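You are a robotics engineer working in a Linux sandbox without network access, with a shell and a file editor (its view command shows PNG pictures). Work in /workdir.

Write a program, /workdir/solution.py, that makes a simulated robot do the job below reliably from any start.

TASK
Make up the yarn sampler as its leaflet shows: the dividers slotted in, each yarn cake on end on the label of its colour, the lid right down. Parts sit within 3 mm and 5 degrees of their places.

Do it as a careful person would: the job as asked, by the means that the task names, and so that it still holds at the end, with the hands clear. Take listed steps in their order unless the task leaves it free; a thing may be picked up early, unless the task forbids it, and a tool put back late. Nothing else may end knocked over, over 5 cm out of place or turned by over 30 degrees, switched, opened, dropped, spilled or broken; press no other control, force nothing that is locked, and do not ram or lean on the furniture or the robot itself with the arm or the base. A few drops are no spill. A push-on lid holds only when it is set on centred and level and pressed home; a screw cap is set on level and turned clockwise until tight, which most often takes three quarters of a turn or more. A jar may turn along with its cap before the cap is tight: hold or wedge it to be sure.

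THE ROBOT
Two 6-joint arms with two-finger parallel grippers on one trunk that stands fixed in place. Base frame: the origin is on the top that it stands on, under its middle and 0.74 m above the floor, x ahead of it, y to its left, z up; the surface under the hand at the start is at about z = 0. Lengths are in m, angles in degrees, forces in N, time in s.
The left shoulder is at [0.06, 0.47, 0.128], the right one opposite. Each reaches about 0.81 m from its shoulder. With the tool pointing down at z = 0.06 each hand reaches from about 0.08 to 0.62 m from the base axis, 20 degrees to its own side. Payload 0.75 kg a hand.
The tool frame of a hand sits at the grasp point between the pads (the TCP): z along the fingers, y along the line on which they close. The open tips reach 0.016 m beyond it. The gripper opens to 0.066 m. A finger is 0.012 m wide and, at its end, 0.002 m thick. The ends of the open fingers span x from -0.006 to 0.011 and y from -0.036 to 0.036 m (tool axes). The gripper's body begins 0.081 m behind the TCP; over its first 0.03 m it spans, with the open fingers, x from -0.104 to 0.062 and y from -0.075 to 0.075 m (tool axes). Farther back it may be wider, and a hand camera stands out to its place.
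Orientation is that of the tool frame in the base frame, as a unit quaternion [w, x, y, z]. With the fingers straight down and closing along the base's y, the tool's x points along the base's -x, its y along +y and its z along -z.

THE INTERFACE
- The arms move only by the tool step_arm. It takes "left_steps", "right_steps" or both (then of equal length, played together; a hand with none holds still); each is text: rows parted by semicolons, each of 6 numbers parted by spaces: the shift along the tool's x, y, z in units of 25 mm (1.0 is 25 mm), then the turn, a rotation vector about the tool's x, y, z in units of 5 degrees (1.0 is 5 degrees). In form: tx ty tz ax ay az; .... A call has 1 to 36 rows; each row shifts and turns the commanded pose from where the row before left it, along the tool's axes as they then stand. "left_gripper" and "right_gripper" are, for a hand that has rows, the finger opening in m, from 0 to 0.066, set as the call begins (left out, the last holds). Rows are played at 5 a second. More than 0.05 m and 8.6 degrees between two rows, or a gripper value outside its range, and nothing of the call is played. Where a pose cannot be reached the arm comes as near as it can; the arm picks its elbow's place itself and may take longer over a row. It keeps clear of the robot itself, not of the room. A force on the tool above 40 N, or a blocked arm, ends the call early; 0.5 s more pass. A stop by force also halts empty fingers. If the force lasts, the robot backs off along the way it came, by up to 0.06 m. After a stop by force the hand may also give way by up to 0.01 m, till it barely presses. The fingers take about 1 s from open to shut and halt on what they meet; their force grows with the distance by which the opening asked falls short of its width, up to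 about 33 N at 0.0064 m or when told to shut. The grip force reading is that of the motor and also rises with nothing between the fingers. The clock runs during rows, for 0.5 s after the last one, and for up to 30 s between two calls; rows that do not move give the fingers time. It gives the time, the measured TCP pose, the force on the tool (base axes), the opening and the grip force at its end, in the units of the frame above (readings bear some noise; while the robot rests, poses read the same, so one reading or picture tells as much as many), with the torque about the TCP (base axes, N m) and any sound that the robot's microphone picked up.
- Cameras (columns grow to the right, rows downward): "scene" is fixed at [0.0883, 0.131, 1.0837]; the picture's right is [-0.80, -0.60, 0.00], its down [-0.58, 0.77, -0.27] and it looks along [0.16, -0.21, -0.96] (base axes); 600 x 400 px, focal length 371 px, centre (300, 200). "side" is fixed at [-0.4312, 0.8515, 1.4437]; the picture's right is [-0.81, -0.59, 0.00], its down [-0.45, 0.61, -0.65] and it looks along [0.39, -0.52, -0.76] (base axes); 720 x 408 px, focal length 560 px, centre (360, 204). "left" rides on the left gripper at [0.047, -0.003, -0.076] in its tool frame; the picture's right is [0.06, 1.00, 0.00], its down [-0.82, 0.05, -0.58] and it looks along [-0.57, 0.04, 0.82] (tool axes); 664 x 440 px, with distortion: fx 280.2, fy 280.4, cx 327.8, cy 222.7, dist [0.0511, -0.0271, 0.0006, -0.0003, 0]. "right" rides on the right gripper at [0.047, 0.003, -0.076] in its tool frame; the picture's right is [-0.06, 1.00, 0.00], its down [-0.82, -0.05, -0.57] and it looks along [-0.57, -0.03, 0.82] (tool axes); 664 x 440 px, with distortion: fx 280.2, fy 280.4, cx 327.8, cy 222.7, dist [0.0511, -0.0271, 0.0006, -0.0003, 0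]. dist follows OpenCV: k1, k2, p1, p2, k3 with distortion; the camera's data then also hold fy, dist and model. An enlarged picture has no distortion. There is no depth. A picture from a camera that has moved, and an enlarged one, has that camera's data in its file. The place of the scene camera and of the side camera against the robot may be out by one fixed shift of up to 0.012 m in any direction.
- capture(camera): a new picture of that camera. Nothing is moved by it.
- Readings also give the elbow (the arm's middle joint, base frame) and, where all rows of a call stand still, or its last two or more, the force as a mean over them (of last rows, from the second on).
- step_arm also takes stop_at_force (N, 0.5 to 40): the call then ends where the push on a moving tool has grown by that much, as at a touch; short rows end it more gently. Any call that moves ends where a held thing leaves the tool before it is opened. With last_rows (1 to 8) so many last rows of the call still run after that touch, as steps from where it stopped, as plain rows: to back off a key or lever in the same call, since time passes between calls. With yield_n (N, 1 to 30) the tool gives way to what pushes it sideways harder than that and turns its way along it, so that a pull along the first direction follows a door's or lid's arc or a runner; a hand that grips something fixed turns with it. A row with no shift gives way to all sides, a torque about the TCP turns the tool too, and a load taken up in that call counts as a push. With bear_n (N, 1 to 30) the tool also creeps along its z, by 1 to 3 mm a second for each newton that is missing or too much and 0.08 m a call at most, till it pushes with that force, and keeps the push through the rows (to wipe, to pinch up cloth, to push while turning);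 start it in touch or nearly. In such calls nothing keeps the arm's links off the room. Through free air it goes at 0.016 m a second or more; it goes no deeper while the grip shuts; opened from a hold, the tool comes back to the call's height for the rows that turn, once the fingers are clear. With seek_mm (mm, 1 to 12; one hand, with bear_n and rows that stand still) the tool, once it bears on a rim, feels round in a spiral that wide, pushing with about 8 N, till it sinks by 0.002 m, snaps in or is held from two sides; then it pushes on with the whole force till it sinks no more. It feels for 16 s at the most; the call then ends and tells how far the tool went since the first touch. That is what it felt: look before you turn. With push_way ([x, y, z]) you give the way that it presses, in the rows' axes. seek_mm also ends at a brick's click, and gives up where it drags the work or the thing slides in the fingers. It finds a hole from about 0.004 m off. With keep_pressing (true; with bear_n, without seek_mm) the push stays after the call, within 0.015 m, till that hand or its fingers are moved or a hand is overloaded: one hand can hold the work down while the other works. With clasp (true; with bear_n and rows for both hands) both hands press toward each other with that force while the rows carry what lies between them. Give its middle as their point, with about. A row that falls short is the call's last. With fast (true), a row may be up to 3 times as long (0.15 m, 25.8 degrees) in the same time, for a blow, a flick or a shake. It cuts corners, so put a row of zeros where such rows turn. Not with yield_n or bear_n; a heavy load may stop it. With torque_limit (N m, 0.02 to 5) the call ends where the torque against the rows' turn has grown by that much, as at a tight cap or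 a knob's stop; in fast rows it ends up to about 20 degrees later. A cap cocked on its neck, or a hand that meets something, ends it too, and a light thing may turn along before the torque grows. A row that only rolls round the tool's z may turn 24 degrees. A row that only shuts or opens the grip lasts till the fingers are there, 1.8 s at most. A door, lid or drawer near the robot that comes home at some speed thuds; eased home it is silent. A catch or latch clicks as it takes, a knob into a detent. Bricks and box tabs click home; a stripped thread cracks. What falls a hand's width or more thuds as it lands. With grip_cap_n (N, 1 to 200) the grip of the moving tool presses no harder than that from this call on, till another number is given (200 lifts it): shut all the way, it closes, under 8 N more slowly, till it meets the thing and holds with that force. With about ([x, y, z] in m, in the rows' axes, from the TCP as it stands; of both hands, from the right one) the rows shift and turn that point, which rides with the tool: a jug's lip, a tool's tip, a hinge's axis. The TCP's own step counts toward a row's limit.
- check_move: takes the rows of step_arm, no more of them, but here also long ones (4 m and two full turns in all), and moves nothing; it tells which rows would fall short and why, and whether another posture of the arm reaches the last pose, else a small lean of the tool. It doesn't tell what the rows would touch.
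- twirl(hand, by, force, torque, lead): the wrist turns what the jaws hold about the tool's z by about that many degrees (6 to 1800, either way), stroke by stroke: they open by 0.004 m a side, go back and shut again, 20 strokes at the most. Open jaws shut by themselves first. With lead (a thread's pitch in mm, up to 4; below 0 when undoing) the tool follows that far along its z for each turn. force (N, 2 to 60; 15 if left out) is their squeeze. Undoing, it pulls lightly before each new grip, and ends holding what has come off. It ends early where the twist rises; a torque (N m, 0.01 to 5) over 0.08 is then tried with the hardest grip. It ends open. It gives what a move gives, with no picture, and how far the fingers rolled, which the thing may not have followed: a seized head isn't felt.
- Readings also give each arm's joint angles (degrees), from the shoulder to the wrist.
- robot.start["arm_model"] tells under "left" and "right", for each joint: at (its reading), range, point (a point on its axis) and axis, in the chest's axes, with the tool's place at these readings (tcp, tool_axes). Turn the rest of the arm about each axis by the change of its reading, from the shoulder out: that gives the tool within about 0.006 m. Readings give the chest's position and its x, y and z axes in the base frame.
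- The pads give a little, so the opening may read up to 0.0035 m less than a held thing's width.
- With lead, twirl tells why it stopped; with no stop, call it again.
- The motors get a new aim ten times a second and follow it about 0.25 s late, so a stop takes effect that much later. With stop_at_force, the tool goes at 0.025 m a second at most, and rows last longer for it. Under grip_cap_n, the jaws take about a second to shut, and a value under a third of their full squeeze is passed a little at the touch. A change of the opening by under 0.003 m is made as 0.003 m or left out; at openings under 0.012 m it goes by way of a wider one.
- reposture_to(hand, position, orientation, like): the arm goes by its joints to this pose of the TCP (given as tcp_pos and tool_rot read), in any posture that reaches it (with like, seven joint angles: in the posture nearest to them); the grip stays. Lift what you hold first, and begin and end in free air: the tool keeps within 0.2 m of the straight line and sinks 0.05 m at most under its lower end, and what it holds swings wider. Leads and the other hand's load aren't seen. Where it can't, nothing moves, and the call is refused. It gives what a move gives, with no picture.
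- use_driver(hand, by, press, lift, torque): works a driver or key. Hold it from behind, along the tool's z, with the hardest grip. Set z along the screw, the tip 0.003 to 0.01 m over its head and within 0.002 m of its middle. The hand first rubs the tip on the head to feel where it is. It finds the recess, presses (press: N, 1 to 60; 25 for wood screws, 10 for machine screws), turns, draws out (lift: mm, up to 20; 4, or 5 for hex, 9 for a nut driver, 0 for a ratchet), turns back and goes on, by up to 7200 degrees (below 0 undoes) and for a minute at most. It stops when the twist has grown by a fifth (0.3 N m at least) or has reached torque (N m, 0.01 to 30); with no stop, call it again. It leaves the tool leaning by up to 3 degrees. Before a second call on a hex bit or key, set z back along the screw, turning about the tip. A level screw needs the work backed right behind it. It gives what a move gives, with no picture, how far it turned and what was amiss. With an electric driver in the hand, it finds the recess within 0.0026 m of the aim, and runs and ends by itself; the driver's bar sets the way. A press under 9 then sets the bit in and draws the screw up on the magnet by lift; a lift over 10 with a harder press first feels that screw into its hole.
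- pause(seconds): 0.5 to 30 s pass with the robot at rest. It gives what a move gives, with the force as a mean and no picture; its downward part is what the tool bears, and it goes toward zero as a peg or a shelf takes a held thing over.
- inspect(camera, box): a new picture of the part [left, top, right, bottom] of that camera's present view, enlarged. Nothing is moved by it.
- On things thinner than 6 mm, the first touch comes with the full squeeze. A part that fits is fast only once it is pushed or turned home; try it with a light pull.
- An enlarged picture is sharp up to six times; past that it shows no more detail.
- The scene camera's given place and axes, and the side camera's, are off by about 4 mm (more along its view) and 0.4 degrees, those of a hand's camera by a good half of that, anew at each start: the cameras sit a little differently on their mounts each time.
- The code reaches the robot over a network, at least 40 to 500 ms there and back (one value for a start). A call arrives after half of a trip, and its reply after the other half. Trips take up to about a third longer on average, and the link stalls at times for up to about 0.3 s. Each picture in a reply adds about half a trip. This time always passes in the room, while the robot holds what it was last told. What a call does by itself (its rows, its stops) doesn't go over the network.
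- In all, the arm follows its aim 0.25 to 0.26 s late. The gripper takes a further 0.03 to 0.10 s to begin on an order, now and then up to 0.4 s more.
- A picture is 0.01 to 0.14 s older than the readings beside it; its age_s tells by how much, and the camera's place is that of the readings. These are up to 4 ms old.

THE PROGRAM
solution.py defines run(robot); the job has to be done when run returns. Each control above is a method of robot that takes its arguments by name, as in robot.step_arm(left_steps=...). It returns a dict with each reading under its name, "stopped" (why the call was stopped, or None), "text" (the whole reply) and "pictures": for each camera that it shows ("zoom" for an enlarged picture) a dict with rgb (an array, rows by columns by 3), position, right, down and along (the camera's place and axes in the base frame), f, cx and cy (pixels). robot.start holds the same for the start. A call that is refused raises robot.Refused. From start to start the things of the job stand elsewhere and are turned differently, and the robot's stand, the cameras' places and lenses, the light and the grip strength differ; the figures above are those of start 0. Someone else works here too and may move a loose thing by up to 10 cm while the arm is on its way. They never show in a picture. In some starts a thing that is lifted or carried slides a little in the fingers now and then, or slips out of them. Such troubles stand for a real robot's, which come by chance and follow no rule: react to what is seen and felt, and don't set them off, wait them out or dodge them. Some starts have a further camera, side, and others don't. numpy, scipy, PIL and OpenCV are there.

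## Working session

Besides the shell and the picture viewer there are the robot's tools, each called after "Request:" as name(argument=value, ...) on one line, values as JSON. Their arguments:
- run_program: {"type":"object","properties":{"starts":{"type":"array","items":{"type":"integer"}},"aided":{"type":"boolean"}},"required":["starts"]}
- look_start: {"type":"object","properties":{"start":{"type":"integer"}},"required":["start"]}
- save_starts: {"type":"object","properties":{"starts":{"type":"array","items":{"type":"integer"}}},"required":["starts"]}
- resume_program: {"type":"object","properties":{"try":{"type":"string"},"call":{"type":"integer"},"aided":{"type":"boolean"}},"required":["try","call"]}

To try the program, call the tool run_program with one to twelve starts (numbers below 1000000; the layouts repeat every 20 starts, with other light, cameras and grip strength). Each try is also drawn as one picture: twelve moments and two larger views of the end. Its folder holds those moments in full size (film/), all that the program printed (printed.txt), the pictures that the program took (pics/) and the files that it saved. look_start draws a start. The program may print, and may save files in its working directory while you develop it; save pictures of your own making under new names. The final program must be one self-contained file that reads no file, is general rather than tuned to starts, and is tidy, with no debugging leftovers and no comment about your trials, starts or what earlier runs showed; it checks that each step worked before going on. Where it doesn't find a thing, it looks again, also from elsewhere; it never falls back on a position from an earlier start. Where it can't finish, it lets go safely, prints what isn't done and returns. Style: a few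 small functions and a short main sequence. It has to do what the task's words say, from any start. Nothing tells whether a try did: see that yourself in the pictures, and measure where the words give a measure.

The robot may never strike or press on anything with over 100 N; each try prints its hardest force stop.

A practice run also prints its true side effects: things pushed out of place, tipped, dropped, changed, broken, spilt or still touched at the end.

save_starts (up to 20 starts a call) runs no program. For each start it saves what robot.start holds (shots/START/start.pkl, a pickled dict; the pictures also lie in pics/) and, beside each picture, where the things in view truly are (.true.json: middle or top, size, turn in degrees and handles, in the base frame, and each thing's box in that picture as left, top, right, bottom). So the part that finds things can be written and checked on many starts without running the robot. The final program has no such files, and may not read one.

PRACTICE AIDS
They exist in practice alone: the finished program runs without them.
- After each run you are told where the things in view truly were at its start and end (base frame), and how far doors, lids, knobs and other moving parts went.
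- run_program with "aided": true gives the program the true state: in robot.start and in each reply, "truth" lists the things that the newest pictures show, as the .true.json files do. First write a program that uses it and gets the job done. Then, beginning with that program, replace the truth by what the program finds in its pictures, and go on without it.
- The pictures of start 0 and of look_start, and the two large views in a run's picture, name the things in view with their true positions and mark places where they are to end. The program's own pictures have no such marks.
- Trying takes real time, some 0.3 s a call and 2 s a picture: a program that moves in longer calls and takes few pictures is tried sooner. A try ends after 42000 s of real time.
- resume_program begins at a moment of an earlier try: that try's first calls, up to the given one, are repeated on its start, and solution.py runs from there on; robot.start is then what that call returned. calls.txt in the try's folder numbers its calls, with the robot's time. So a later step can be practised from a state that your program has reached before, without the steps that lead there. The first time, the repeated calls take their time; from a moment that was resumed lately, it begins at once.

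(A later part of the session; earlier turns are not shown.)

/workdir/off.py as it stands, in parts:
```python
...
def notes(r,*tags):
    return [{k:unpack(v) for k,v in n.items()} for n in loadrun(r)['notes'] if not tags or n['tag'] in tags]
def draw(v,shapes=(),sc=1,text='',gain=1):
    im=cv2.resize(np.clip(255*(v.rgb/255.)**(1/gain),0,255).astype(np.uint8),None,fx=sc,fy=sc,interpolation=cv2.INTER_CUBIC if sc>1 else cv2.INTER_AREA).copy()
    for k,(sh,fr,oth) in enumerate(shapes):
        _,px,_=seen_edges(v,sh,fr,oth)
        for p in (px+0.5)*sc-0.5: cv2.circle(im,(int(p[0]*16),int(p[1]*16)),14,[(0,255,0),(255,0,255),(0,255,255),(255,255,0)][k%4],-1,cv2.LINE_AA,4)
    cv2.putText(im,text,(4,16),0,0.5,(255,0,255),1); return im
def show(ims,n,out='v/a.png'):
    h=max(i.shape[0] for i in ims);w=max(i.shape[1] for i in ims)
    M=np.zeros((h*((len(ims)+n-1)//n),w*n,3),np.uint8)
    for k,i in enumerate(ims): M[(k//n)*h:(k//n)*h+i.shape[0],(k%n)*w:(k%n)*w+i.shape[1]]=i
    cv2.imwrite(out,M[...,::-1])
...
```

```bash
cd /workdir && cat src/c_find.py src/d_arm.py
```

```text
# ---------------------------------------------------------------- finding the parts

def level_grid(middle, half, z, cell):
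    xs, ys = (m + cell * np.arange(-round(h / cell), round(h / cell) + 1) for m, h in zip(middle, half))
    return np.stack(np.meshgrid(xs, ys, [z], indexing="ij"), -1)[:, :, 0]


def disc_mean(values, radius):
    """The mean of a map over a disc round each of its cells."""
    reach = np.arange(-int(radius), int(radius) + 1)
    disc = (np.hypot(*np.meshgrid(reach, reach)) <= radius).astype(np.float32)
    return cv2.filter2D(values, -1, disc / disc.sum(), borderType=cv2.BORDER_CONSTANT)


def peaks_of(score, grid, apart, least):
    """The indices of a map's local peaks, the highest first."""
    size = 2 * int(apart / (grid[1, 0, 0] - grid[0, 0, 0])) + 1
    peaks = (score == cv2.dilate(score, np.ones((size, size), np.uint8))) & (score > least)
    return sorted(zip(*np.nonzero(peaks)), key=lambda peak: -score[peak])


def search(views, marks, middle, half, yaws, ground=0.0):
    """Searches a level area for a thing's marks, which are discs of a radius and tint at given points.
    Returns the likely poses, the best first."""
    cell, border = 0.002, 75
    area, layers, scores = level_grid(middle, half, ground, cell), [], []
    for points, radius, tint in marks:
        grid = level_grid(middle, np.add(half, border * cell), ground + points[0][2], cell)
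        layers.append(disc_mean(sum(view.matches(grid, tint) for view in views), radius / cell))
    for yaw in yaws:
        shares = []
        for (points, _, _), layer in zip(marks, layers):
            steps = np.round(carry(turn("z", yaw), points)[:, :2] / cell).astype(int) + border
            mean = sum(layer[i:i + area.shape[0], j:j + area.shape[1]] for i, j in steps) / len(steps)
            shares.append(0.02 + (mean[..., 0] + 0.02) / (mean[..., 1] + 0.1))
        scores.append(np.prod(shares, 0) ** (1 / len(marks)))
    best = np.argmax(scores, 0)
    return [shift(*area[peak]) @ turn("z", yaws[best[peak]]) for peak in peaks_of(np.max(scores, 0), area, 0.03, 0.35)]


def cell_of(yarn):
    return np.r_[PITCH * YARNS[yarn][0], FLOOR]


def label_marks():
    return [([cell_of(yarn)], LABEL_RADIUS, 0.72 * np.array(YARNS[yarn][1])) for yarn in YARNS if yarn != "cream"]


def box_shape(rims=True):
    labels = [circle(cell_of(yarn), LABEL_RADIUS) for yarn in YARNS]
    rims = [rectangle(INSIDE, LIP), rectangle(LIP_OUTSIDE, LIP), rectangle(OUTSIDE, LEDGE)] if rims else []
    return Shape(labels + rims, walls(INSIDE, LIP_OUTSIDE, 0, LIP) + walls(INSIDE, OUTSIDE, 0, LEDGE))


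def divider_marks(kind):
    end, tint = DIVIDER_LENGTH[kind] / 2, WOOD_TINT if kind == "pale" else BROWN_TINT
    top, low = (line((-end, 0, z), (end, 0, z), 0.008)[:, :3] for z in (DIVIDER_HEIGHT - 0.003, 0.01))
    beyond = [(side * (end + 0.008), 0, top[0, 2]) for side in (1, -1)]
    beside = np.vstack([top[::2] + (0, side, 0) for side in (0.016, -0.016)])
    strips = [(part, 0, tint) for part in (*np.array_split(top, 3), low)]
    return strips + [([*beyond * 6, *beside], 0.002, GROUND_TINT)]


def divider_shape(kind):
    """A divider lies along x, its origin in the middle of its lower edge."""
    half = (DIVIDER_LENGTH[kind] / 2, DIVIDER_THICKNESS / 2)
    notch, mouth = (PITCH[1] / 2, DIVIDER_HEIGHT - 0.002) if kind == "pale" else (PITCH[0] / 2, 0.002)
    sides = [line((x + dx, y, DIVIDER_HEIGHT / 2), (x + dx, y, mouth), 0.002)
             for x in (notch, -notch) for dx in (0.0024, -0.0024) for y in (half[1], -half[1])]
    edges = [rectangle(half, 0), rectangle(half, DIVIDER_HEIGHT), uprights(half, 0, DIVIDER_HEIGHT), *sides]
    return Shape(edges, [block((-half[0], -half[1], 0), (*half, DIVIDER_HEIGHT))])


def lid_marks():
    frame = rectangle(OUTSIDE - LID_WALL / 2, LID_HEIGHT)[::4, :3]
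    pane = rectangle(OUTSIDE / 2, LID_HEIGHT)[::8, :3]
    return [(frame, 0.001, WOOD_TINT), ([(0, 0, KNOB_TOP - 0.003)], 0.009, BROWN_TINT), (pane, 0.004, GROUND_TINT)]


def lid_shape():
    inner = OUTSIDE - LID_WALL
    edges = [rectangle(OUTSIDE, LID_HEIGHT), rectangle(inner, LID_HEIGHT), rectangle(OUTSIDE, 0),
             uprights(OUTSIDE, 0, LID_HEIGHT)]
    return Shape(edges, walls(inner, OUTSIDE, 0, LID_HEIGHT))


def swirl(view, grid, cell):
    """How much the picture round each point of the grid looks like a cake's end: a round dimple from
    which the strands wind outward."""
    grey = np.log(sample(view.image, view.project(grid)).max(-1) + 8)
    slope = np.gradient(grey, axis=0) + 1j * np.gradient(grey, axis=1)
    grain = slope ** 2 / (np.abs(slope) ** 2 + (30 * cell) ** 2)
    offsets = level_grid((0, 0), (0.019, 0.019), 0, cell) @ (1, 1j, 0)
    radius = np.abs(offsets)
    weight = 3 * ((radius > 0.007) & (radius < 0.0095)) + 1j * ((radius > 0.012) & (radius < 0.019))
    pattern = weight * np.exp(2j * np.angle(offsets)) / np.abs(weight).sum()
    return cv2.filter2D(grain.real, -1, pattern.real) + cv2.filter2D(grain.imag, -1, pattern.imag)


def find_cakes(views, middle, half, ground=0.0):
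    """The cakes that stand on end in a level area: the middle of each one's foot, by its yarn."""
    cell = 0.001 if max(half) > 0.02 else 0.0004
    grid = level_grid(middle, np.add(half, 0.02), ground + CAKE_HEIGHT - 0.0005, cell)
    score = np.max([swirl(view, grid, cell) for view in views], 0)
    cakes = {}
    for top in (grid[peak] for peak in peaks_of(score, grid, 0.02, 0.25)):
        ring = circle(top, 0.013)[:, :3]
        view = min(views, key=lambda view: norm(view.project(top) - view.size / 2))
        tint = np.median(sample(view.tint, view.project(ring)), 0)
        yarn = min(YARNS, key=lambda yarn: norm(tint - YARNS[yarn][1]))
        if norm(tint - YARNS[yarn][1]) < 0.15 + 0.3 * norm(tint) and np.all(np.abs(top[:2] - middle[:2]) < half):
            cakes.setdefault(yarn, np.r_[top[:2], ground])
    return cakes


# ---------------------------------------------------------------- arms

class Arm:
    """One arm. It learns from its camera where the tool truly is, and steers each joint through the
    play that friction leaves between command and reading."""

    JOINTS = [0, 1, 3, 4, 5, 6]
    STIFFNESS = np.array([43, 265, 227, 78, 37, 10])  # N m per radian

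    def __init__(self, robot, side):
        self.robot, self.side, self.sign = robot, side, 1 if side == "left" else -1
        start = robot.start
        model = start["arm_model"][side]
        chest = from_axes(start["chest position"], start["chest axes"])
        self.home = np.radians(model["at"])[self.JOINTS]
        self.limits = np.radians(model["range"])[self.JOINTS]
        self.pivots = carry(chest, np.array(model["point"])[self.JOINTS])
        axes = np.array(model["axis"])[self.JOINTS] @ chest[:3, :3].T
        self.axes = axes / norm(axes, axis=1, keepdims=True)
        self.home_tool = chest @ from_axes(model["tcp"], model["tool_axes"])
        self.take(start)
        self.aim = self.looked_from = self.joints
        self.play = np.radians([0.5, 1.1, 0.4, 0.15, 0.25, 0.5])
        self.low, self.load = -self.play / 2, np.zeros(6)
        # What the camera teaches: joint offsets, the camera's mount, the robot's place, and the doubt of all three.
        self.offsets = np.zeros(6)
        self.mount = self.given_mount = inv(self.chain(self.joints)[0]) @ View(start["pictures"][side]).given
        self.base = np.eye(4)
        self.doubt = block_diag(np.diag(np.radians([2, 2, 2, 3, 3, 3]) ** 2), spread(0.0025, 0.3),
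                                spread((0.012, 0.012, 0.002), (0.05, 0.05, 0.6)))

    def take(self, reply):
        """Takes in a reply; the joint and pose readings together tell the joints better than either alone."""
        self.reply, self.width = reply, reply[self.side + "_gripper_width"]
        rotation = Rotation.from_quat(np.roll(reply[self.side + "_tool_rot"], -1)).as_matrix()
        joints = np.radians(reply[self.side + "_joint angles"])[self.JOINTS]
        tool, screws = self.chain(joints)
        slopes = adjoint(inv(tool)) @ screws
        gain = slopes.T @ inv(slopes @ slopes.T + spread(0.00012, 0.06) / np.radians(0.035) ** 2)
        self.joints = joints + gain @ to_step(inv(tool) @ pose(reply[self.side + "_tcp_pos"], rotation))

    def chain(self, joints):
        """The tool's pose in the robot's frame, and each joint's screw axis there."""
        frame, screws = np.eye(4), []
        for pivot, axis, angle in zip(self.pivots, self.axes, joints - self.home):
            screws.append((carry(frame, pivot), frame[:3, :3] @ axis))
            rotation = cv2.Rodrigues(axis * angle)[0]
            frame = frame @ pose(pivot - rotation @ pivot, rotation)
        pivots, axes = np.transpose(screws, (1, 0, 2))
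        return frame @ self.home_tool, np.c_[np.cross(pivots, axes), axes].T

    def solve(self, target, joints):
        for _ in range(40):
            tool, screws = self.chain(joints)
            step = np.linalg.solve(screws.T @ screws + 1e-6 * np.eye(6), screws.T @ to_step(target @ inv(tool)))
            joints = joints + step / max(1.0, np.abs(step).max() / 0.2)
            if np.abs(step).max() < 1e-5:
                break
        return joints

    def tool_at(self, joints, base=None):
        return (self.base if base is None else base) @ self.chain(joints + self.offsets)[0]

    @property
    def tool(self):
        """The tool's true pose in the box's frame."""
        return self.tool_at(self.joints)

    def joints_for(self, tool):
        target = inv(self.base) @ tool
        seeds = [np.r_[waist, 0.3, 1.4, 0, 1.4, roll] for waist in (0, 0.9) for roll in (-2, 0, 2)]
        seed = min(seeds, key=lambda joints: norm(to_step(inv(self.chain(joints)[0]) @ target)))
        joints = self.solve(target, seed) - self.offsets
        return np.r_[joints[:5], wrap(joints[5], 2 * np.pi)]

    def reaches(self, tool):
        """Whether the arm gets there with its elbow well bent and not swung out behind the shoulder."""
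        joints = self.joints_for(tool)
        inside = np.all((joints > self.limits[:, 0] + 0.15) & (joints < self.limits[:, 1] - 0.15))
        easy = joints[2] > np.radians(42) and np.sin(joints[1] + 0.2) * np.sin(abs(joints[0])) > -0.16
        return inside and easy and norm(to_step(inv(self.tool_at(joints)) @ tool)) < 1e-3

    def outward(self, point):
        """The heading from the shoulder to a point."""
        return heading(np.asarray(point)[:2] - carry(self.base, self.pivots[0])[:2])

    def send(self, aims, **options):
        frames = [self.chain(aim)[0] for aim in [self.aim, *aims]]
        steps = [to_step(inv(a) @ b) / np.repeat([0.025, np.radians(5)], 3) for a, b in zip(frames, frames[1:])]
        options[self.side + "_steps"] = ";".join(" ".join("%.6f" % value for value in step) for step in steps)
        self.take(self.robot.step_arm(**options))
        self.aim = aims[-1]
        if self.reply["stopped"]:
            self.aim, self.load = self.joints, np.zeros(6)
            raise Setback("the %s arm was %s" % (self.side, self.reply["stopped"]))

    def follow(self, path, force=None):
        """Leads the joints along a path, each command ahead of its joint by that joint's play. A force is
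        what the tool is to push with meanwhile; with none, it is in free air and learns about the play."""
        aims, aim, previous, way = [], self.aim - self.load, self.joints, np.zeros(6)
        for joints in path:
            moving = np.abs(joints - previous) > np.radians(0.02)
            way = np.where(moving, np.sign(joints - previous), way)
            lag = self.low + self.play * (way < 0)
            if not aims:
                aims.append(np.where(moving, aim + 0.7 * (previous - lag - aim), aim))
            aim, previous = np.where(moving, joints - lag, aim), np.where(moving, joints, previous)
            aims.append(aim)
        before, loads = self.joints, np.linspace(self.load, self.load_for(force), len(aims) + 1)
        self.load = loads[-1]
        for rows in np.array_split([*(aims + loads[1:]), aim + self.load], len(aims) // 36 + 1):
            self.send(rows)
        if force is None:
            self.learn_play(np.where(np.sign(self.joints - before) == way, self.joints - before, 0))

    def load_for(self, force):
        """How far the commands must lie beyond the joints for the pads to push with a force."""
        force = np.zeros(3) if force is None else np.array(force)
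        screws = adjoint(self.base) @ self.chain(self.joints + self.offsets)[1]
        return np.r_[force, np.cross(carry(self.tool, PADS), force)] @ screws / self.STIFFNESS

    def learn_play(self, moved):
        """A joint that has just moved rests at an end of its play, any other within it."""
        lag = self.joints - self.aim
        at_end = lag - self.play * (moved < 0)
        self.low = np.where(np.abs(moved) > np.radians(0.12), 0.7 * at_end + 0.3 * self.low, self.low)
        self.low = np.clip(self.low, lag - self.play - 0.001, lag + 0.001)

    def gauge_play(self):
        """Rocks all joints to and fro in free air to see how far the readings trail each way."""
        middle, lags = self.aim, []
        for side in (1, -1) * 3:
            self.send([middle + np.radians(side * part) for part in (0.3, 1.2, 1.7, 2, 2, 2)])
            lags.append(side * (self.aim - self.joints))
        self.play = np.clip(0.6 * 1.8 * np.mean(lags, 0) + 0.4 * self.play, 0, 0.04)
        self.learn_play(-np.ones(6))

    def line(self, start, tool, pace):
        """Joint angles along a straight line to the pose, eased in and out."""
        goal, here = self.joints_for(tool), self.tool_at(start)
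        count = np.ceil(1.5 * max(norm(tool[:3, 3] - here[:3, 3]) / pace, np.abs(goal - start).max() / 0.08, 0.5))
        path, joints = [], start + self.offsets
        for part in np.arange(1, count + 1) / count:
            part = part * part * (3 - 2 * part)
            position = here[:3, 3] + part * (tool[:3, 3] - here[:3, 3])
            rotation = self.tool_at(start + part * (goal - start))[:3, :3]
            joints = self.solve(inv(self.base) @ pose(position, rotation), joints)
            path.append(joints - self.offsets)
        return path

    def move(self, *tools, pace=0.028, force=None):
        path = [self.joints]
        for tool in tools:
            path += self.line(path[-1], tool, pace)
        self.follow(path[1:], force)

    def settle(self, tool, tolerance=0.0008):
        """Moves to the pose and corrects until the readings agree with it."""
        self.move(tool, pace=0.01)
        for _ in range(10):
            miss = to_step(self.tool @ inv(tool) @ shift(*tool[:3, 3])) - np.r_[tool[:3, 3], 0, 0, 0]
            if norm(miss * (1, 1, 0.5, 0.05, 0.05, 0.08)) < tolerance:
                break
            self.follow([self.joints + 0.7 * (self.joints_for(tool) - self.joints)])

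    def travel(self, tool, height=CRUISE):
        """Goes up, across and down to the pose."""
        ends = [shift(z=max(0, height - end[2, 3])) @ end for end in (self.tool, tool)]
        self.move(*ends, tool)

    def rest_pose(self):
        return self.base @ pointing_down((0.37, 0.47 * self.sign, 0.26), 0)

    def unfold(self):
        """Takes a known posture, clear of the board."""
        rest = self.rest_pose()
        joints = self.joints_for(rest)
        self.take(self.robot.reposture_to(
            hand=self.side, position=rest[:3, 3].tolist(), like=np.insert(np.degrees(joints), 2, 0).tolist(),
            orientation=np.roll(Rotation.from_matrix(rest[:3, :3]).as_quat(), 1).tolist()))
        self.aim = joints
        self.learn_play(np.zeros(6))

    def park(self):
        if norm(self.tool[:3, 3] - self.rest_pose()[:3, 3]) > 0.03:
            self.travel(self.rest_pose())

    def grip(self, width, **options):
        self.send([self.aim] * 3, **{self.side + "_gripper": float(np.clip(width, 0, OPEN))}, **options)

    def picture(self, box=None):
        """A new view from the hand's camera, placed by what the arm has learned so far."""
        reply = self.robot.inspect(camera=self.side, box=box) if box else self.robot.capture(camera=self.side)
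        view = View(reply["pictures"]["zoom" if box else self.side])
        if not box:
            self.joints = self.solve(view.given @ inv(self.given_mount), self.joints)
        view.pose = self.tool @ self.mount
        return view

    def locate(self, view, shape, others=(), start=None):
        """Fits the box in a view of this hand and corrects the arm's model by it. Tells whether it fitted."""
        drift = np.radians(0.05) + 0.003 * np.abs(self.joints - self.looked_from)
        self.doubt += np.diag(np.r_[drift, np.zeros(6), 0.0003, 0.0003, 0, 0, 0, 0.0005] ** 2)
        self.looked_from = self.joints
        screws = adjoint(self.base) @ self.chain(self.joints + self.offsets)[1]
        slopes = np.hstack([screws, adjoint(view.pose), np.eye(6)])
        before = slopes @ self.doubt @ slopes.T
        frame, after, share = fit([view], shape, np.eye(4), before, others, start)
        if share < 0.7:
            start = best_fit([view], shape, frame, spread(0.004, 0.5), others)[0]
            print("    first share %.2f" % share)  #dev
            frame, after, share = fit([view], shape, np.eye(4), before, others, start)
        print("    locate", self.side, "%.2f" % share, fmt(inv(frame)))  #dev
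        if share > 0.55:
            gain = self.doubt @ slopes.T @ inv(before)
            change = gain @ to_step(inv(frame))
            self.doubt -= gain @ (before - after) @ gain.T
            self.offsets = self.offsets + change[:6]
            self.mount = self.mount @ from_step(change[6:12])
            self.base = from_step(change[12:]) @ self.base
            view.pose = inv(frame) @ view.pose
        return share > 0.55

    def peering(self, eye, point=(0, 0, LEDGE)):
        """The tool pose that has the camera at the eye, and the point in its view above the fingers."""
        ray = np.subtract(point, eye)
        tool = pointing_down((0, 0, 0), heading(ray), np.degrees(np.arctan2(norm(ray[:2]), -ray[2])) - 18)
        return shift(*(np.array(eye) - (tool @ self.mount)[:3, 3])) @ tool
```

```bash
cd /workdir && cat src/e_bench.py src/f_divider.py src/g_lid.py src/dev.py src/x6.py off.py vs.py
```

```text
# ---------------------------------------------------------------- the bench

class Bench:
    """Both arms, the scene camera, and the box with what is in it so far."""

    def __init__(self, robot):
        self.robot = robot
        self.arms = [Arm(robot, "left"), Arm(robot, "right")]
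        self.box = box_shape()
        self.free = {kind: slots(kind) for kind in DIVIDER_LENGTH}
        self.scene = None

    def other(self, arm):
        return self.arms[arm is self.arms[0]]

    def nearest(self, point):
        """The arms, the one with the shorter way to the point first."""
        return sorted(self.arms, key=lambda arm: norm(carry(arm.base, arm.pivots[0]) - point))

    def clear(self):
        for arm in self.arms:
            arm.park()

    def overhead(self, middle, half):
        """An enlarged view of a level area from the scene camera."""
        box = self.scene.frame_round(np.add(corners(half, LIP), (*middle[:2], 0)))
        view = View(self.robot.inspect(camera="scene", box=box)["pictures"]["zoom"])
        view.pose = self.scene.pose
        return view

    def survey(self):
        """Views of the whole board, with the arms out of the way."""
        self.clear()
        return [self.overhead((0, y), (AREA[0], 0.17)) for y in (-0.29, 0, 0.29)]

    def find_box(self):
        """Finds the empty box by its labels and sets the scene camera and both arms in its frame."""
        self.scene = View(self.robot.capture(camera="scene")["pictures"]["scene"])
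        for place in search([self.scene], label_marks(), (0.35, 0), (0.25, 0.4), np.arange(0, 360, 3), BOARD)[:3]:
            self.scene.pose = inv(place) @ self.scene.given
            view, doubt = self.overhead((0, 0), (0.12, 0.12)), spread(0.011, (0.4, 0.4, 3))
            start = fit([view], box_shape(rims=False), np.eye(4), doubt, reaches=WIDE_REACHES)[0]
            frame, _, share = fit([view], self.box, np.eye(4), doubt, start=start, reaches=(2, 1.5, 1.5))
            if share > 0.6:
                self.scene.pose, place = inv(frame) @ self.scene.pose, place @ frame
                for arm in self.arms:
                    arm.base = inv(shift(*place[:2, 3], BOARD) @ turn("z", heading(place[:3, 0])))
                return
        raise Setback("the box is not in view")

    def calibrate(self, arm):
        """Looks at the empty box in six postures, which tells where the tool truly is."""
        self.other(arm).park()
        out, fitted = arm.outward((0, 0)), 0
        above = [pointing_down(carry(turn("z", out), (-back, 0, z)), out + yaw)
                 for back, z, yaw in ((0.08, 0.17, 0), (0.05, 0.11, 80), (0.05, 0.11, -80), (0.05, 0.09, 0))]
        aside = [arm.peering((x, arm.sign * y, 0.22)) for x, y in ((-0.17, 0.14), (0.06, 0.24))]
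        for tool in above + aside:
            arm.move(tool)
            if tool is above[0]:
                arm.gauge_play()
            view = arm.picture()
            for start in search([view], label_marks(), (0, 0), (0.06, 0.06), np.arange(-12, 13))[:1]:
                start = fit([view], box_shape(rims=False), start, spread(0.02, 5), reaches=WIDE_REACHES)[0]
                fitted += arm.locate(view, self.box, start=start)
        if fitted < 4:
            raise Setback("the %s hand's camera does not make out the box" % arm.side)


def ground_under(point):
    """The height of what a loose part stands on: the board, or the table beside it."""
    return 0.0 if np.all(np.abs(point[:2]) < BOARD_HALF) else -BOARD


def covers(place, point):
    """Whether the box or the lid, at that place, covers the point."""
    return np.all(np.abs(carry(inv(place), point)[:2]) < OUTSIDE + 0.008)


def grasp(point, yaw, lean):
    """The tool pose that has the middle of the pads at the point."""
    return pointing_down(point, yaw, lean) @ shift(*-PADS)


def least_lean(arm, spots):
    """The least lean with which the arm can grasp at each point and yaw, and lift from there; else None."""
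    for lean in range(4, 29, 4):
        if all(arm.reaches(shift(z=up) @ grasp(point, yaw, lean)) for point, yaw in spots for up in (0, 0.07)):
            return lean


# ---------------------------------------------------------------- dividers

DIVIDER_GRASP = np.array([0, 0, 0.023])


def slots(kind):
    if kind == "pale":
        return [shift(side * PITCH[0] / 2, 0, FLOOR) @ turn("z", 90) for side in (1, -1)]
    return [shift(0, side * PITCH[1] / 2, FLOOR) for side in (1, -1)]


def facing_out(arm, place):
    """The same place of a divider, with its x pointing away from the arm."""
    return place @ turn("z", 180 * (abs(wrap(heading(place[:3, 0]) - arm.outward(place[:3, 3]))) > 90))


def find_divider(views, kind, middle, half, yaws, least, taken=()):
    """A divider that stands on edge in the area, outside of the taken places; else None."""
    places = search(views, divider_marks(kind), middle, half, yaws)
    places = [place for place in places if not any(covers(other, place[:3, 3]) for other in taken)]
    doubt = spread((0.004, 0.004, 0.001), (0.3, 0.3, 1))
    fits = [best_fit(views, divider_shape(kind), place, doubt) for place in places[:4]]
    print("    dividers", kind, [(fmt(f[0]), round(f[2], 2)) for f in fits])  #dev
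    place, _, share = max(fits, key=lambda result: result[2], default=(None, None, 0))
    return place if share > least else None


def fetch_divider(bench, kind):
    """Takes a divider from its holder. Returns the arm, the divider's pose in its tool's frame and its slot."""
    views = bench.survey()
    taken = [place for place in (np.eye(4), find_lid(views, (0, 0), AREA)) if place is not None]
    place = find_divider(views, kind, (0, 0), AREA, np.arange(-90, 90, 2), 0.7, taken)
    if place is None:
        raise Setback("no %s divider stands on the board" % kind)
    slot = min(bench.free[kind], key=lambda slot: norm(slot[:2, 3] - place[:2, 3]))
    for arm in bench.nearest(place[:3, 3]):
        ends = [facing_out(arm, end) for end in (place, slot)]
        lean = least_lean(arm, [(carry(end, DIVIDER_GRASP), heading(end[:3, 0])) for end in ends])
        if lean:
            break
    else:
        raise Setback("the %s divider is out of reach" % kind)
    hold, place = grasp(DIVIDER_GRASP, 0, lean), ends[0]
    arm.travel(shift(z=0.05) @ place @ hold)
    view = arm.picture()
    place = find_divider([view], kind, place[:2, 3], (0.008, 0.008), heading(place[:3, 0]) + np.arange(-2, 3), 0.3)
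    note("pick", view=view, place=place, kind=kind)  #dev
    if place is None:
        raise Setback("the %s divider is no longer where it was" % kind)
    arm.grip(0.03)
    arm.settle(place @ hold, 0.0012)
    arm.grip(0, grip_cap_n=200)
    held = np.diag([1, 0, 1, 1]) @ (inv(arm.tool) @ place)[:, 3]
    held = pose(held[:3], inv(hold)[:3, :3])
    print("  picked", kind, arm.side, "lean", lean, "width", arm.width, fmt(hold @ held))  #dev
    arm.move(shift(z=0.03) @ arm.tool, pace=0.008)
    if not 0.001 < arm.width < 0.007:
        raise Setback("the fingers missed the %s divider" % kind)
    return arm, held, slot


def see_divider(bench, arm, kind, expected):
    """Measures a divider at the box with both hands' cameras."""
    shape, helper, tool = divider_shape(kind), bench.other(arm), arm.tool
    views, solids = [hand.picture() for hand in (arm, helper)], shape.at(expected).solids
    for hand, view in zip((arm, helper), views):
        hand.locate(view, bench.box, solids)
    expected = arm.tool @ inv(tool) @ expected
    views[1] = helper.picture(views[1].frame_round(carry(expected @ np.diag([1.1, 1, 1, 1]), shape.edges[:, :3])))
    for scale in (1, 2.5):
        doubt = spread((0.004 * scale, 0.001, 0.004 * scale), (0.6, 2.5 * scale, 0.6))
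        place, _, share = best_fit(views, shape, expected, doubt, bench.box.solids)
        print("    seen %.2f" % share, "vs expected", fmt(inv(expected) @ place))  #dev
        note("see", views=views, place=place, kind=kind, expected=expected, solids=bench.box.solids)  #dev
        if share > 0.6:
            return place
    raise Setback("the %s divider is not where it should be" % kind)


class HeldDivider:
    """A divider in a hand on its way into a slot, whose x points away from the arm."""

    def __init__(self, bench, arm, kind, held, slot):
        self.bench, self.arm, self.kind, self.held, self.slot = bench, arm, kind, held, slot
        self.length = DIVIDER_LENGTH[kind]

    def tool_for(self, near, far, gap=0.0):
        """The tool pose that has the near and the far foot at these heights, the near one a gap from its place."""
        foot = self.slot @ shift(gap - self.length / 2, 0, near - FLOOR)
        return foot @ turn("y", np.degrees((near - far) / self.length)) @ shift(self.length / 2) @ inv(self.held)

    def look(self):
        """For the near and the far foot: how far off it is along and across the slot, and its height."""
        place = see_divider(self.bench, self.arm, self.kind, self.arm.tool @ self.held)
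        self.held, ends = inv(self.arm.tool) @ place, np.outer((-0.5, 0.5), (self.length, 0, 0))
        print("  feet", (carry(inv(self.slot) @ place, ends) - ends).ravel() * 1e3, self.arm.reply[self.arm.side + "_contact_force"])  #dev
        return np.transpose(carry(inv(self.slot) @ place, ends) - ends + (0, 0, FLOOR))

    def hover(self):
        for _ in range(4):
            self.arm.settle(self.tool_for(LIP + 0.005, LIP + 0.017, 0.0025), 0.001)
            along, across, height = self.look()
            if abs(along[0] - 0.0025) < 0.0013 and np.abs(across).max() < 0.002 and height.min() > LIP:
                break

    def pass_lip(self):
        """Sets the near end against the wall and swings the far end down inside the lip. Tells if it went."""
        level = RIB_TOP + 0.001
        self.arm.move(self.tool_for(level, level + 0.012, 0.0025), pace=0.003)
        for push in (4, 6, 8):
            if self.arm.tool[2, 3] > self.tool_for(level, level + 0.012)[2, 3] + 0.0025:
                self.arm.move(self.tool_for(level, level + 0.012, 0.002), pace=0.003, force=NO_FORCE)
            to_wall = -push * self.slot[:3, 0]
            self.arm.move(self.tool_for(level, level + 0.012, -0.0005), pace=0.003, force=to_wall)
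            along, across, height = self.look()
            if height[0] > LIP - 0.0008 or abs(across[0]) > 0.005:
                return False
            if along[0] < 0.0007:
                self.arm.move(self.tool_for(level - 0.001, level - 0.004, -0.0005), pace=0.003, force=to_wall)
                return True
            self.arm.move(self.tool_for(level + 0.001, level + 0.012, 0.002), pace=0.003, force=NO_FORCE)
        return False

    def pass_ribs(self):
        """Steers each foot over the gap between its ribs and lowers it, until both are in. Tells if they are."""
        for _ in range(7):
            _, across, height = self.look()
            inside = (np.abs(across) < 0.0013) & (height < RIB_TOP - 0.002)
            if inside.all() or height.max() > LIP - 0.0008:
                return inside.all()
            aside = np.abs(across) > 0.0013
            self.arm.move(self.tool_for(*np.where(aside, RIB_TOP + 0.001, height)), pace=0.002, force=NO_FORCE)
            self.arm.move(self.tool_for(RIB_TOP - 0.006, RIB_TOP - 0.006), pace=0.003, force=NO_FORCE)
        return False

    def press_home(self):
        self.arm.move(self.tool_for(FLOOR + 0.008, FLOOR + 0.008), pace=0.003, force=NO_FORCE)
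        for push in (5, 10, 15):
            self.arm.move(self.tool_for(FLOOR, FLOOR), pace=0.003, force=(0, 0, -push))
            if self.look()[2].max() < FLOOR + 0.0012:
                break
        self.arm.move(self.arm.tool, force=NO_FORCE)

    def slot_in(self):
        for _ in range(8):
            self.hover()
            if self.pass_lip() and self.pass_ribs():
                return self.press_home()
            self.arm.move(self.arm.tool, force=NO_FORCE)
            self.arm.move(shift(z=0.015) @ self.arm.tool, pace=0.004)
        raise Setback("the %s divider does not go in" % self.kind)


def is_seated(slot, place):
    return np.all(np.abs(to_step(inv(slot) @ place)) < (0.0025, 0.002, 0.0012, 0.07, 0.012, 0.02))


def put_divider(bench, kind):
    arm, held, chosen = fetch_divider(bench, kind)
    slot, helper = facing_out(arm, chosen), bench.other(arm)
    divider = HeldDivider(bench, arm, kind, held, slot)
    over = divider.tool_for(LIP + 0.022, LIP + 0.034)
    raised = shift(z=over[2, 3] - arm.tool[2, 3]) @ arm.tool
    arm.move(raised, over)
    x, y = (-0.19, 0.15) if kind == "pale" else (-0.08, 0.22)
    helper.travel(helper.peering((x, helper.sign * y, 0.18)))
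    divider.slot_in()
    arm.grip(0.014)
    arm.move(shift(z=0.04) @ arm.tool, pace=0.008)
    arm.grip(OPEN)
    place = see_divider(bench, arm, kind, slot)
    print("  released", fmt(inv(slot) @ place))  #dev
    if not is_seated(slot, place):
        raise Setback("the %s divider is not right down" % kind)
    bench.box += divider_shape(kind).at(slot)
    bench.free[kind] = [other for other in bench.free[kind] if other is not chosen]


# ---------------------------------------------------------------- lid

def find_lid(views, middle, half):
    """The lid's pose, if it lies in the area; else None."""
    for place in search(views, lid_marks(), middle, half, np.arange(-90, 90, 2))[:3]:
        place, _, share = best_fit(views, lid_shape(), place, spread(0.003, (1, 1, 1.5)))
        print("    lid", fmt(place), "%.2f" % share)  #dev
        if share > 0.6:
            return place


# ---- development harness
import pickle, time, zlib
np.set_printoptions(suppress=True, precision=2, linewidth=200)
def fmt(T): return np.r_[T[:3,3]*1e3, np.degrees(to_step(T)[3:])]
NOTES=[]
def note(tag, **data):
    for k,v in data.items():
        if isinstance(v,View): data[k]=pack(v)
        if isinstance(v,list) and v and isinstance(v[0],View): data[k]=[pack(x) for x in v]
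    NOTES.append(dict(tag=tag, call=SPY.calls if SPY else 0, truth=SPY.truth if SPY else None, **data))
def pack(v):
    d={k:x for k,x in v.__dict__.items() if k in ('given','pose','focal','centre','lens','size')}; d['png']=cv2.imencode('.png',v.rgb)[1]; d['_view']=1
    return d
SPY=None
class Spy:
    def __init__(s, robot):
        global SPY
        s._r=robot; s.start=robot.start; s.Refused=robot.Refused; s.calls=0; s.truth=robot.start.get('truth'); s.log=[]; SPY=s
    def __getattr__(s, name):
        def call(**kw):
            r=getattr(s._r,name)(**kw); s.calls+=1
            if r.get('truth'): s.truth=r['truth']
            s.log.append((name,kw,{k:v for k,v in r.items() if k not in('pictures','text','truth')}))
            if r.get('stopped'): print('   !! stopped', s.calls, r['stopped'])
            if 'sound' in r.get('text',''): print('   !! sound', s.calls, [l for l in r['text'].split('\n') if 'sound' in l])
            return r
        return call
def dev_run(body, robot):
    spy=Spy(robot)
    try: body(spy)
    finally:
        pickle.dump(dict(notes=NOTES, log=spy.log, start={k:v for k,v in robot.start.items() if k!='pictures'}), open('notes.pkl','wb'))
def body(robot):
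    bench = Bench(robot)
    for arm in bench.arms: arm.unfold()
    bench.find_box()
    for arm in bench.arms: bench.calibrate(arm)
    for kind in ("pale","dark"):
        for _ in range(2):
            print("==",kind,robot.calls)
            put_divider(bench,kind)
    bench.clear()
def run(robot): dev_run(body,robot)
# offline helpers
import glob,sys
exec(''.join(open(f).read() for f in sorted(glob.glob('src/[a-h]_*.py'))))
exec(open('src/dev.py').read())
def unpack(d):
    if isinstance(d,list): return [unpack(x) for x in d]
    if not (isinstance(d,dict) and d.get('_view')): return d
    v=View.__new__(View); v.__dict__.update(d); v.rgb=cv2.imdecode(d['png'],1); v.image=cv2.GaussianBlur(v.rgb.astype(np.float32),(0,0),0.7); return v
def loadrun(r):
    D=pickle.load(open(sorted(glob.glob(f'runs/{r}*/notes.pkl'))[-1],'rb'))
    return D
def notes(r,*tags):
    return [{k:unpack(v) for k,v in n.items()} for n in loadrun(r)['notes'] if not tags or n['tag'] in tags]
def draw(v,shapes=(),sc=1,text='',gain=1):
    im=cv2.resize(np.clip(255*(v.rgb/255.)**(1/gain),0,255).astype(np.uint8),None,fx=sc,fy=sc,interpolation=cv2.INTER_CUBIC if sc>1 else cv2.INTER_AREA).copy()
    for k,(sh,fr,oth) in enumerate(shapes):
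        _,px,_=seen_edges(v,sh,fr,oth)
        for p in (px+0.5)*sc-0.5: cv2.circle(im,(int(p[0]*16),int(p[1]*16)),14,[(0,255,0),(255,0,255),(0,255,255),(255,255,0)][k%4],-1,cv2.LINE_AA,4)
    cv2.putText(im,text,(4,16),0,0.5,(255,0,255),1); return im
def show(ims,n,out='v/a.png'):
    h=max(i.shape[0] for i in ims);w=max(i.shape[1] for i in ims)
    M=np.zeros((h*((len(ims)+n-1)//n),w*n,3),np.uint8)
    for k,i in enumerate(ims): M[(k//n)*h:(k//n)*h+i.shape[0],(k%n)*w:(k%n)*w+i.shape[1]]=i
    cv2.imwrite(out,M[...,::-1])
def plot(series,w=260,h=200,yr=None,text=''):
    im=np.full((h,w,3),255,np.uint8); X=np.concatenate([s[0] for s in series]);Y=np.concatenate([s[1] for s in series]); y0,y1=yr or (Y.min(),Y.max())
    f=lambda x,y:(int(8+(x-X.min())/(np.ptp(X)+1e-9)*(w-16)),int(h-8-(y-y0)/(y1-y0+1e-9)*(h-16)))
    for y in np.arange(np.ceil(y0*2)/2,y1,0.5): cv2.line(im,f(X.min(),y),f(X.max(),y),(200,200,200)); cv2.putText(im,'%.1f'%y,f(X.min(),y),0,0.3,(0,0,0))
    for k,(x,y) in enumerate(series): cv2.polylines(im,[np.array([f(a,b) for a,b in zip(x,y)])],False,[(200,0,0),(0,0,200),(0,150,0)][k%3],1,cv2.LINE_AA)
    cv2.putText(im,text,(40,12),0,0.4,(0,0,0)); return im
exec(open('off.py').read())
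r=sys.argv[1]; N=notes(r,'see'); idx=[int(a) for a in sys.argv[2:]] or range(len(N))
print(len(N)); ims=[]
for i in idx:
    n=N[i]
    for v in n['views']: ims.append(draw(v,[(divider_shape(n['kind']),n['place'],n['solids'])],1,'%d call %d'%(i,n['call'])))
show(ims,2)
```

```bash
cd /workdir && cat src/x7.py; ls runs; ls runs/016_start1; grep -h "==\|feet\|!!\|picked\|released" runs/016_start1/printed.txt | cut -c1-150
```

```text
def body(robot):
    bench = Bench(robot)
    for arm in bench.arms: arm.unfold()
    bench.find_box()
    rng=np.random.default_rng(1)
    for arm in bench.arms:
        k=len(NOTES)
        old=arm.picture
        def pic(box=None,arm=arm,old=old):
            v=old(box); note("cal",view=v,side=arm.side,joints=arm.joints,aim=arm.aim,reply={k:x for k,x in arm.reply.items() if k not in('pictures','text','truth')}); return v
        arm.picture=pic
        bench.calibrate(arm)
        n=0
        while n<22:
            eye=np.array([rng.uniform(-0.2,0.1),arm.sign*rng.uniform(-0.03,0.3),rng.uniform(0.16,0.27)])
            d=norm(eye[:2]); lean=np.degrees(np.arctan2(d,eye[2]))-rng.uniform(15,30)
            if d<0.04 or not -12<lean<50: continue
            tool=arm.eye_at(eye,heading(-eye)+rng.uniform(-15,15),lean)
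            if not arm.reaches(tool) or tool[2,3]<0.085 or abs(arm.joints_for(tool)[5])>2: continue
            if norm(carry(inv(arm.base)@tool,(0,0,-0.14))[:2])<0.17: continue
            n+=1; arm.move(shift(z=0.03)@arm.tool,shift(z=0.03)@tool,tool); arm.picture()
    bench.clear()
def run(robot): dev_run(body,robot)
002_start19
003_start19
004_start19
005_start19
006_start19
006_start4
007_start19
008_start19
009_start0
009_start1
009_start2
009_start3
010_start19
011_start19
012_start19
013_start19
013_start4
014_start19
015_start1
015_start19
015_start4
016_start1
016_start19
016_start2
016_start3
calls.txt
film
film.png
notes.pkl
pics
printed.txt
solution.py
== pale 45
  picked pale left lean 8 width 0.0026 [-0.27  0.   -0.32  0.   -0.    0.  ]
  feet [-1.37 -0.08 33.96 -1.8   1.23 46.5 ] [-2.3, 6.4, 0.0]
  feet [ 1.29 -0.37 33.52  0.89 -0.14 45.65] [-5.1, 10.9, -3.1]
  feet [-0.51  0.57 23.94 -0.91 -0.19 36.04] [7.5, -21.4, -0.7]
  feet [-0.8   0.27 24.09 -0.8   0.4  24.16] [-6.5, 5.5, -1.8]
  feet [-0.13  0.21 17.76 -0.13  0.67 18.42] [8.1, -12.3, 0.9]
  feet [-0.45 -0.28 -0.01 -0.45 -0.12 -0.9 ] [0.5, 1.7, 7.5]
  released [-0.5  -0.12 -0.44  0.58  0.15 -0.06]
== pale 101
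  picked pale right lean 4 width 0.0033 [ 0.95  0.    2.84  0.   -0.    0.  ]
  feet [-0.01  1.7  31.89 -0.49  0.73 45.16] [8.0, 9.9, -0.9]
  feet [ 2.25  0.95 33.76  1.86  0.9  45.77] [-7.4, -8.2, -1.3]
  feet [-0.2   0.94 23.17 -0.58 -0.16 34.99] [5.8, 15.4, -0.1]
  feet [-0.45  0.98 23.35 -0.46  0.87 21.25] [-5.8, -1.6, -0.8]
  feet [ 0.6  -0.73 19.5   0.58 -1.18 21.79] [4.6, 6.9, 3.1]
  feet [-0.48  0.25 15.82 -0.48  0.28 15.36] [-3.3, -3.7, 2.6]
  feet [-0.27  0.36  0.36 -0.27  0.5   0.16] [-4.3, -6.9, 6.5]
  released [-0.32  0.33  0.24 -0.27  0.12 -0.02]
== dark 158
  picked dark left lean 12 width 0.003 [-0.17  0.    0.55  0.   -0.    0.  ]
  feet [ 0.06  1.06 35.98 -0.41  1.35 48.81] [-0.5, -3.0, 3.3]
  feet [ 2.42  0.72 34.06  2.03  0.41 45.67] [1.1, -4.0, -1.0]
  feet [ 0.26 -0.19 23.07 -0.28  1.72 36.62] [7.3, -0.3, -4.0]
  feet [-0.25 -0.16 23.19 -0.25 -0.59 24.18] [0.2, 11.2, 0.3]
  feet [-0.21  0.35 16.04 -0.21  0.58 15.34] [-5.1, 9.7, 0.4]
  feet [-0.6   0.16  0.26 -0.6   0.11  0.16] [4.0, -7.0, 10.7]
  released [-0.64  0.47  0.26  0.61  0.18  0.21]
== dark 211
  picked dark right lean 4 width 0.0033 [ 0.09  0.    0.94  0.   -0.    0.  ]
  feet [-3.67 -0.58 34.58 -4.08 -0.11 46.48] [-0.3, -1.4, 1.0]
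  feet [ 2.67 -0.29 33.85  2.26 -0.53 45.88] [-3.9, -7.5, -0.2]
  feet [ 0.32 -1.01 21.62 -0.27 -2.22 35.93] [8.5, 2.5, -5.1]
  feet [-0.42 -1.22 21.66 -0.42 -0.95 21.43] [4.6, -3.6, -0.5]
  feet [ 0.27 -0.51 17.45  0.26  0.23 18.38] [5.1, 9.2, -0.6]
  feet [-0.64 -0.88 -0.19 -0.64 -0.68 -0.09] [1.6, 1.9, 11.3]
  released [-0.63 -0.56  0.02 -0.38  0.   -0.  ]
```

View /workdir/start0/pics/000_scene.png

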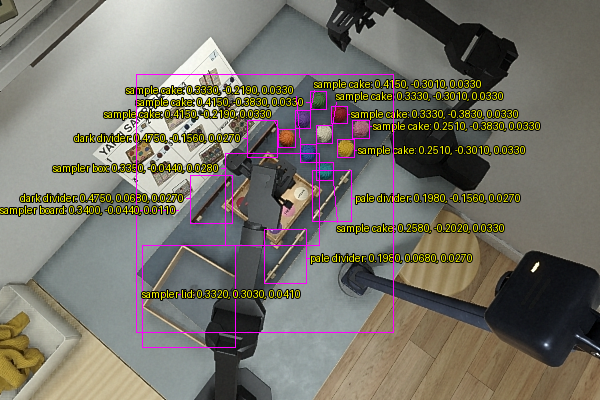

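```bash
cd /workdir && ls runs/016_start1/film; cat layouts.txt | head -50; cat > t21.py <<'E'
exec(open('off.py').read())
N=notes('009_start1','cake','lid')
print([(n['tag'],list(n.keys())) for n in N][:3], len(N))
ims=[]
for n in N:
    v=n.get('view')
    if v is not None: ims.append(draw(v,[],1,n['tag']))
show(ims[:6],2)
E
python t21.py
```

```text
00_0s.png
01_22s.png
02_42s.png
03_75s.png
04_100s.png
05_123s.png
06_166s.png
07_198s.png
08_257s.png
09_327s.png
10_390s.png
11_468s.png
== 0 ['scene', 'right', 'left', 'side'] [0.2874, 0.0025, 0.221] [0.3761, -0.4459, 0.2899] [0.0001, -0.0002, 0.1281] [0.0883 0.131  1.0837] 370.6
    dark divider [0.475, -0.156, 0.027] [0.175, 0.004, 0.032] -90.0 0 {}
    dark divider [0.475, 0.068, 0.027] [0.175, 0.004, 0.032] -90.0 0 {}
    pale divider [0.198, -0.156, 0.027] [0.187, 0.004, 0.032] -90.0 0 {}
    pale divider [0.198, 0.068, 0.027] [0.187, 0.004, 0.032] -90.0 0 {}
    sample cake [0.251, -0.383, 0.033] [0.05, 0.05, 0.044] -170.0 0 {}
    sample cake [0.251, -0.301, 0.033] [0.05, 0.05, 0.044] -10.0 0 {}
    sample cake [0.258, -0.202, 0.033] [0.05, 0.05, 0.044] 85.0 0 {}
    sample cake [0.333, -0.383, 0.033] [0.05, 0.05, 0.044] -90.0 0 {}
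    sample cake [0.333, -0.301, 0.033] [0.05, 0.05, 0.044] -130.0 0 {}
    sample cake [0.333, -0.219, 0.033] [0.05, 0.05, 0.044] 110.0 0 {}
    sample cake [0.415, -0.383, 0.033] [0.05, 0.05, 0.044] 30.0 0 {}
    sample cake [0.415, -0.301, 0.033] [0.05, 0.05, 0.044] 150.0 0 {}
    sample cake [0.415, -0.219, 0.033] [0.05, 0.05, 0.044] -50.0 0 {}
    sampler board [0.34, -0.044, 0.011] [0.82, 0.34, 0.021] -90.0 0 {}
    sampler box [0.335, -0.044, 0.028] [0.205, 0.193, 0.034] -90.0 0 {}
    sampler lid [0.332, 0.303, 0.041] [0.205, 0.193, 0.059] -173.0 0 {}
== 1 ['scene', 'right', 'left', 'side'] [0.2884, -0.0006, 0.2248] [0.29, -0.3024, 0.3016] [-0.0001, 0.0001, 0.1279] [0.01   0.0662 1.0639] 473.0
    dark divider [0.475, -0.156, 0.027] [0.175, 0.004, 0.032] -90.0 0 {}
    dark divider [0.475, 0.068, 0.027] [0.175, 0.004, 0.032] -90.0 0 {}
    pale divider [0.198, -0.156, 0.027] [0.187, 0.004, 0.032] -90.0 0 {}
    pale divider [0.198, 0.068, 0.027] [0.187, 0.004, 0.032] -90.0 0 {}
    sample cake [0.251, -0.383, 0.033] [0.05, 0.05, 0.044] -170.0 0 {}
    sample cake [0.251, -0.301, 0.033] [0.05, 0.05, 0.044] -10.0 0 {}
    sample cake [0.251, -0.219, 0.033] [0.05, 0.05, 0.044] 70.0 0 {}
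    sample cake [0.333, -0.383, 0.033] [0.05, 0.05, 0.044] -90.0 0 {}
    sample cake [0.333, -0.301, 0.033] [0.05, 0.05, 0.044] -130.0 0 {}
    sample cake [0.333, -0.219, 0.033] [0.05, 0.05, 0.044] 110.0 0 {}
    sample cake [0.415, -0.383, 0.033] [0.05, 0.05, 0.044] 30.0 0 {}
    sample cake [0.415, -0.301, 0.033] [0.05, 0.05, 0.044] 150.0 0 {}
    sample cake [0.415, -0.219, 0.033] [0.05, 0.05, 0.044] -50.0 0 {}
    sampler board [0.34, -0.044, 0.011] [0.82, 0.34, 0.021] -90.0 0 {}
    sampler box [0.335, -0.044, 0.028] [0.205, 0.193, 0.034] -90.0 0 {}
    sampler lid [0.335, 0.25, 0.041] [0.205, 0.193, 0.059] -172.0 0 {}
== 2 ['scene', 'right', 'left', 'side'] [0.3959, 0.4686, 0.2672] [0.295, -0.352, 0.2725] [0.0, -0.0001, 0.128] [-0.0955  0.1577  1.0764] 491.3
    dark divider [0.475, -0.156, 0.027] [0.175, 0.004, 0.032] -90.0 0 {}
    dark divider [0.475, 0.068, 0.027] [0.175, 0.004, 0.032] -90.0 0 {}
    pale divider [0.198, -0.156, 0.027] [0.187, 0.004, 0.032] -90.0 0 {}
    pale divider [0.198, 0.068, 0.027] [0.187, 0.004, 0.032] -90.0 0 {}
    sample cake [0.251, -0.383, 0.033] [0.05, 0.05, 0.044] -170.0 0 {}
    sample cake [0.251, -0.301, 0.033] [0.05, 0.05, 0.044] -10.0 0 {}
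    sample cake [0.251, -0.219, 0.033] [0.05, 0.05, 0.044] 70.0 0 {}
    sample cake [0.333, -0.383, 0.033] [0.05, 0.05, 0.044] -90.0 0 {}
    sample cake [0.333, -0.301, 0.033] [0.05, 0.05, 0.044] -130.0 0 {}
    sample cake [0.333, -0.219, 0.033] [0.05, 0.05, 0.044] 110.0 0 {}
    sample cake [0.415, -0.383, 0.033] [0.05, 0.05, 0.044] 30.0 0 {}
    sample cake [0.415, -0.219, 0.033] [0.05, 0.05, 0.044] -50.0 0 {}
    sample cake [0.425, -0.302, 0.033] [0.05, 0.05, 0.044] -76.0 0 {}
    sampler board [0.34, -0.044, 0.011] [0.82, 0.34, 0.021] -90.0 0 {}
    sampler box [0.335, -0.044, 0.028] [0.205, 0.193, 0.034] -90.0 0 {}
[('lid', ['tag', 'call', 'truth', 'view', 'thing', 'tool']), ('lid', ['tag', 'call', 'truth', 'view', 'thing', 'tool']), ('cake', ['tag', 'call', 'truth', 'view', 'thing', 'tool'])] 5
```

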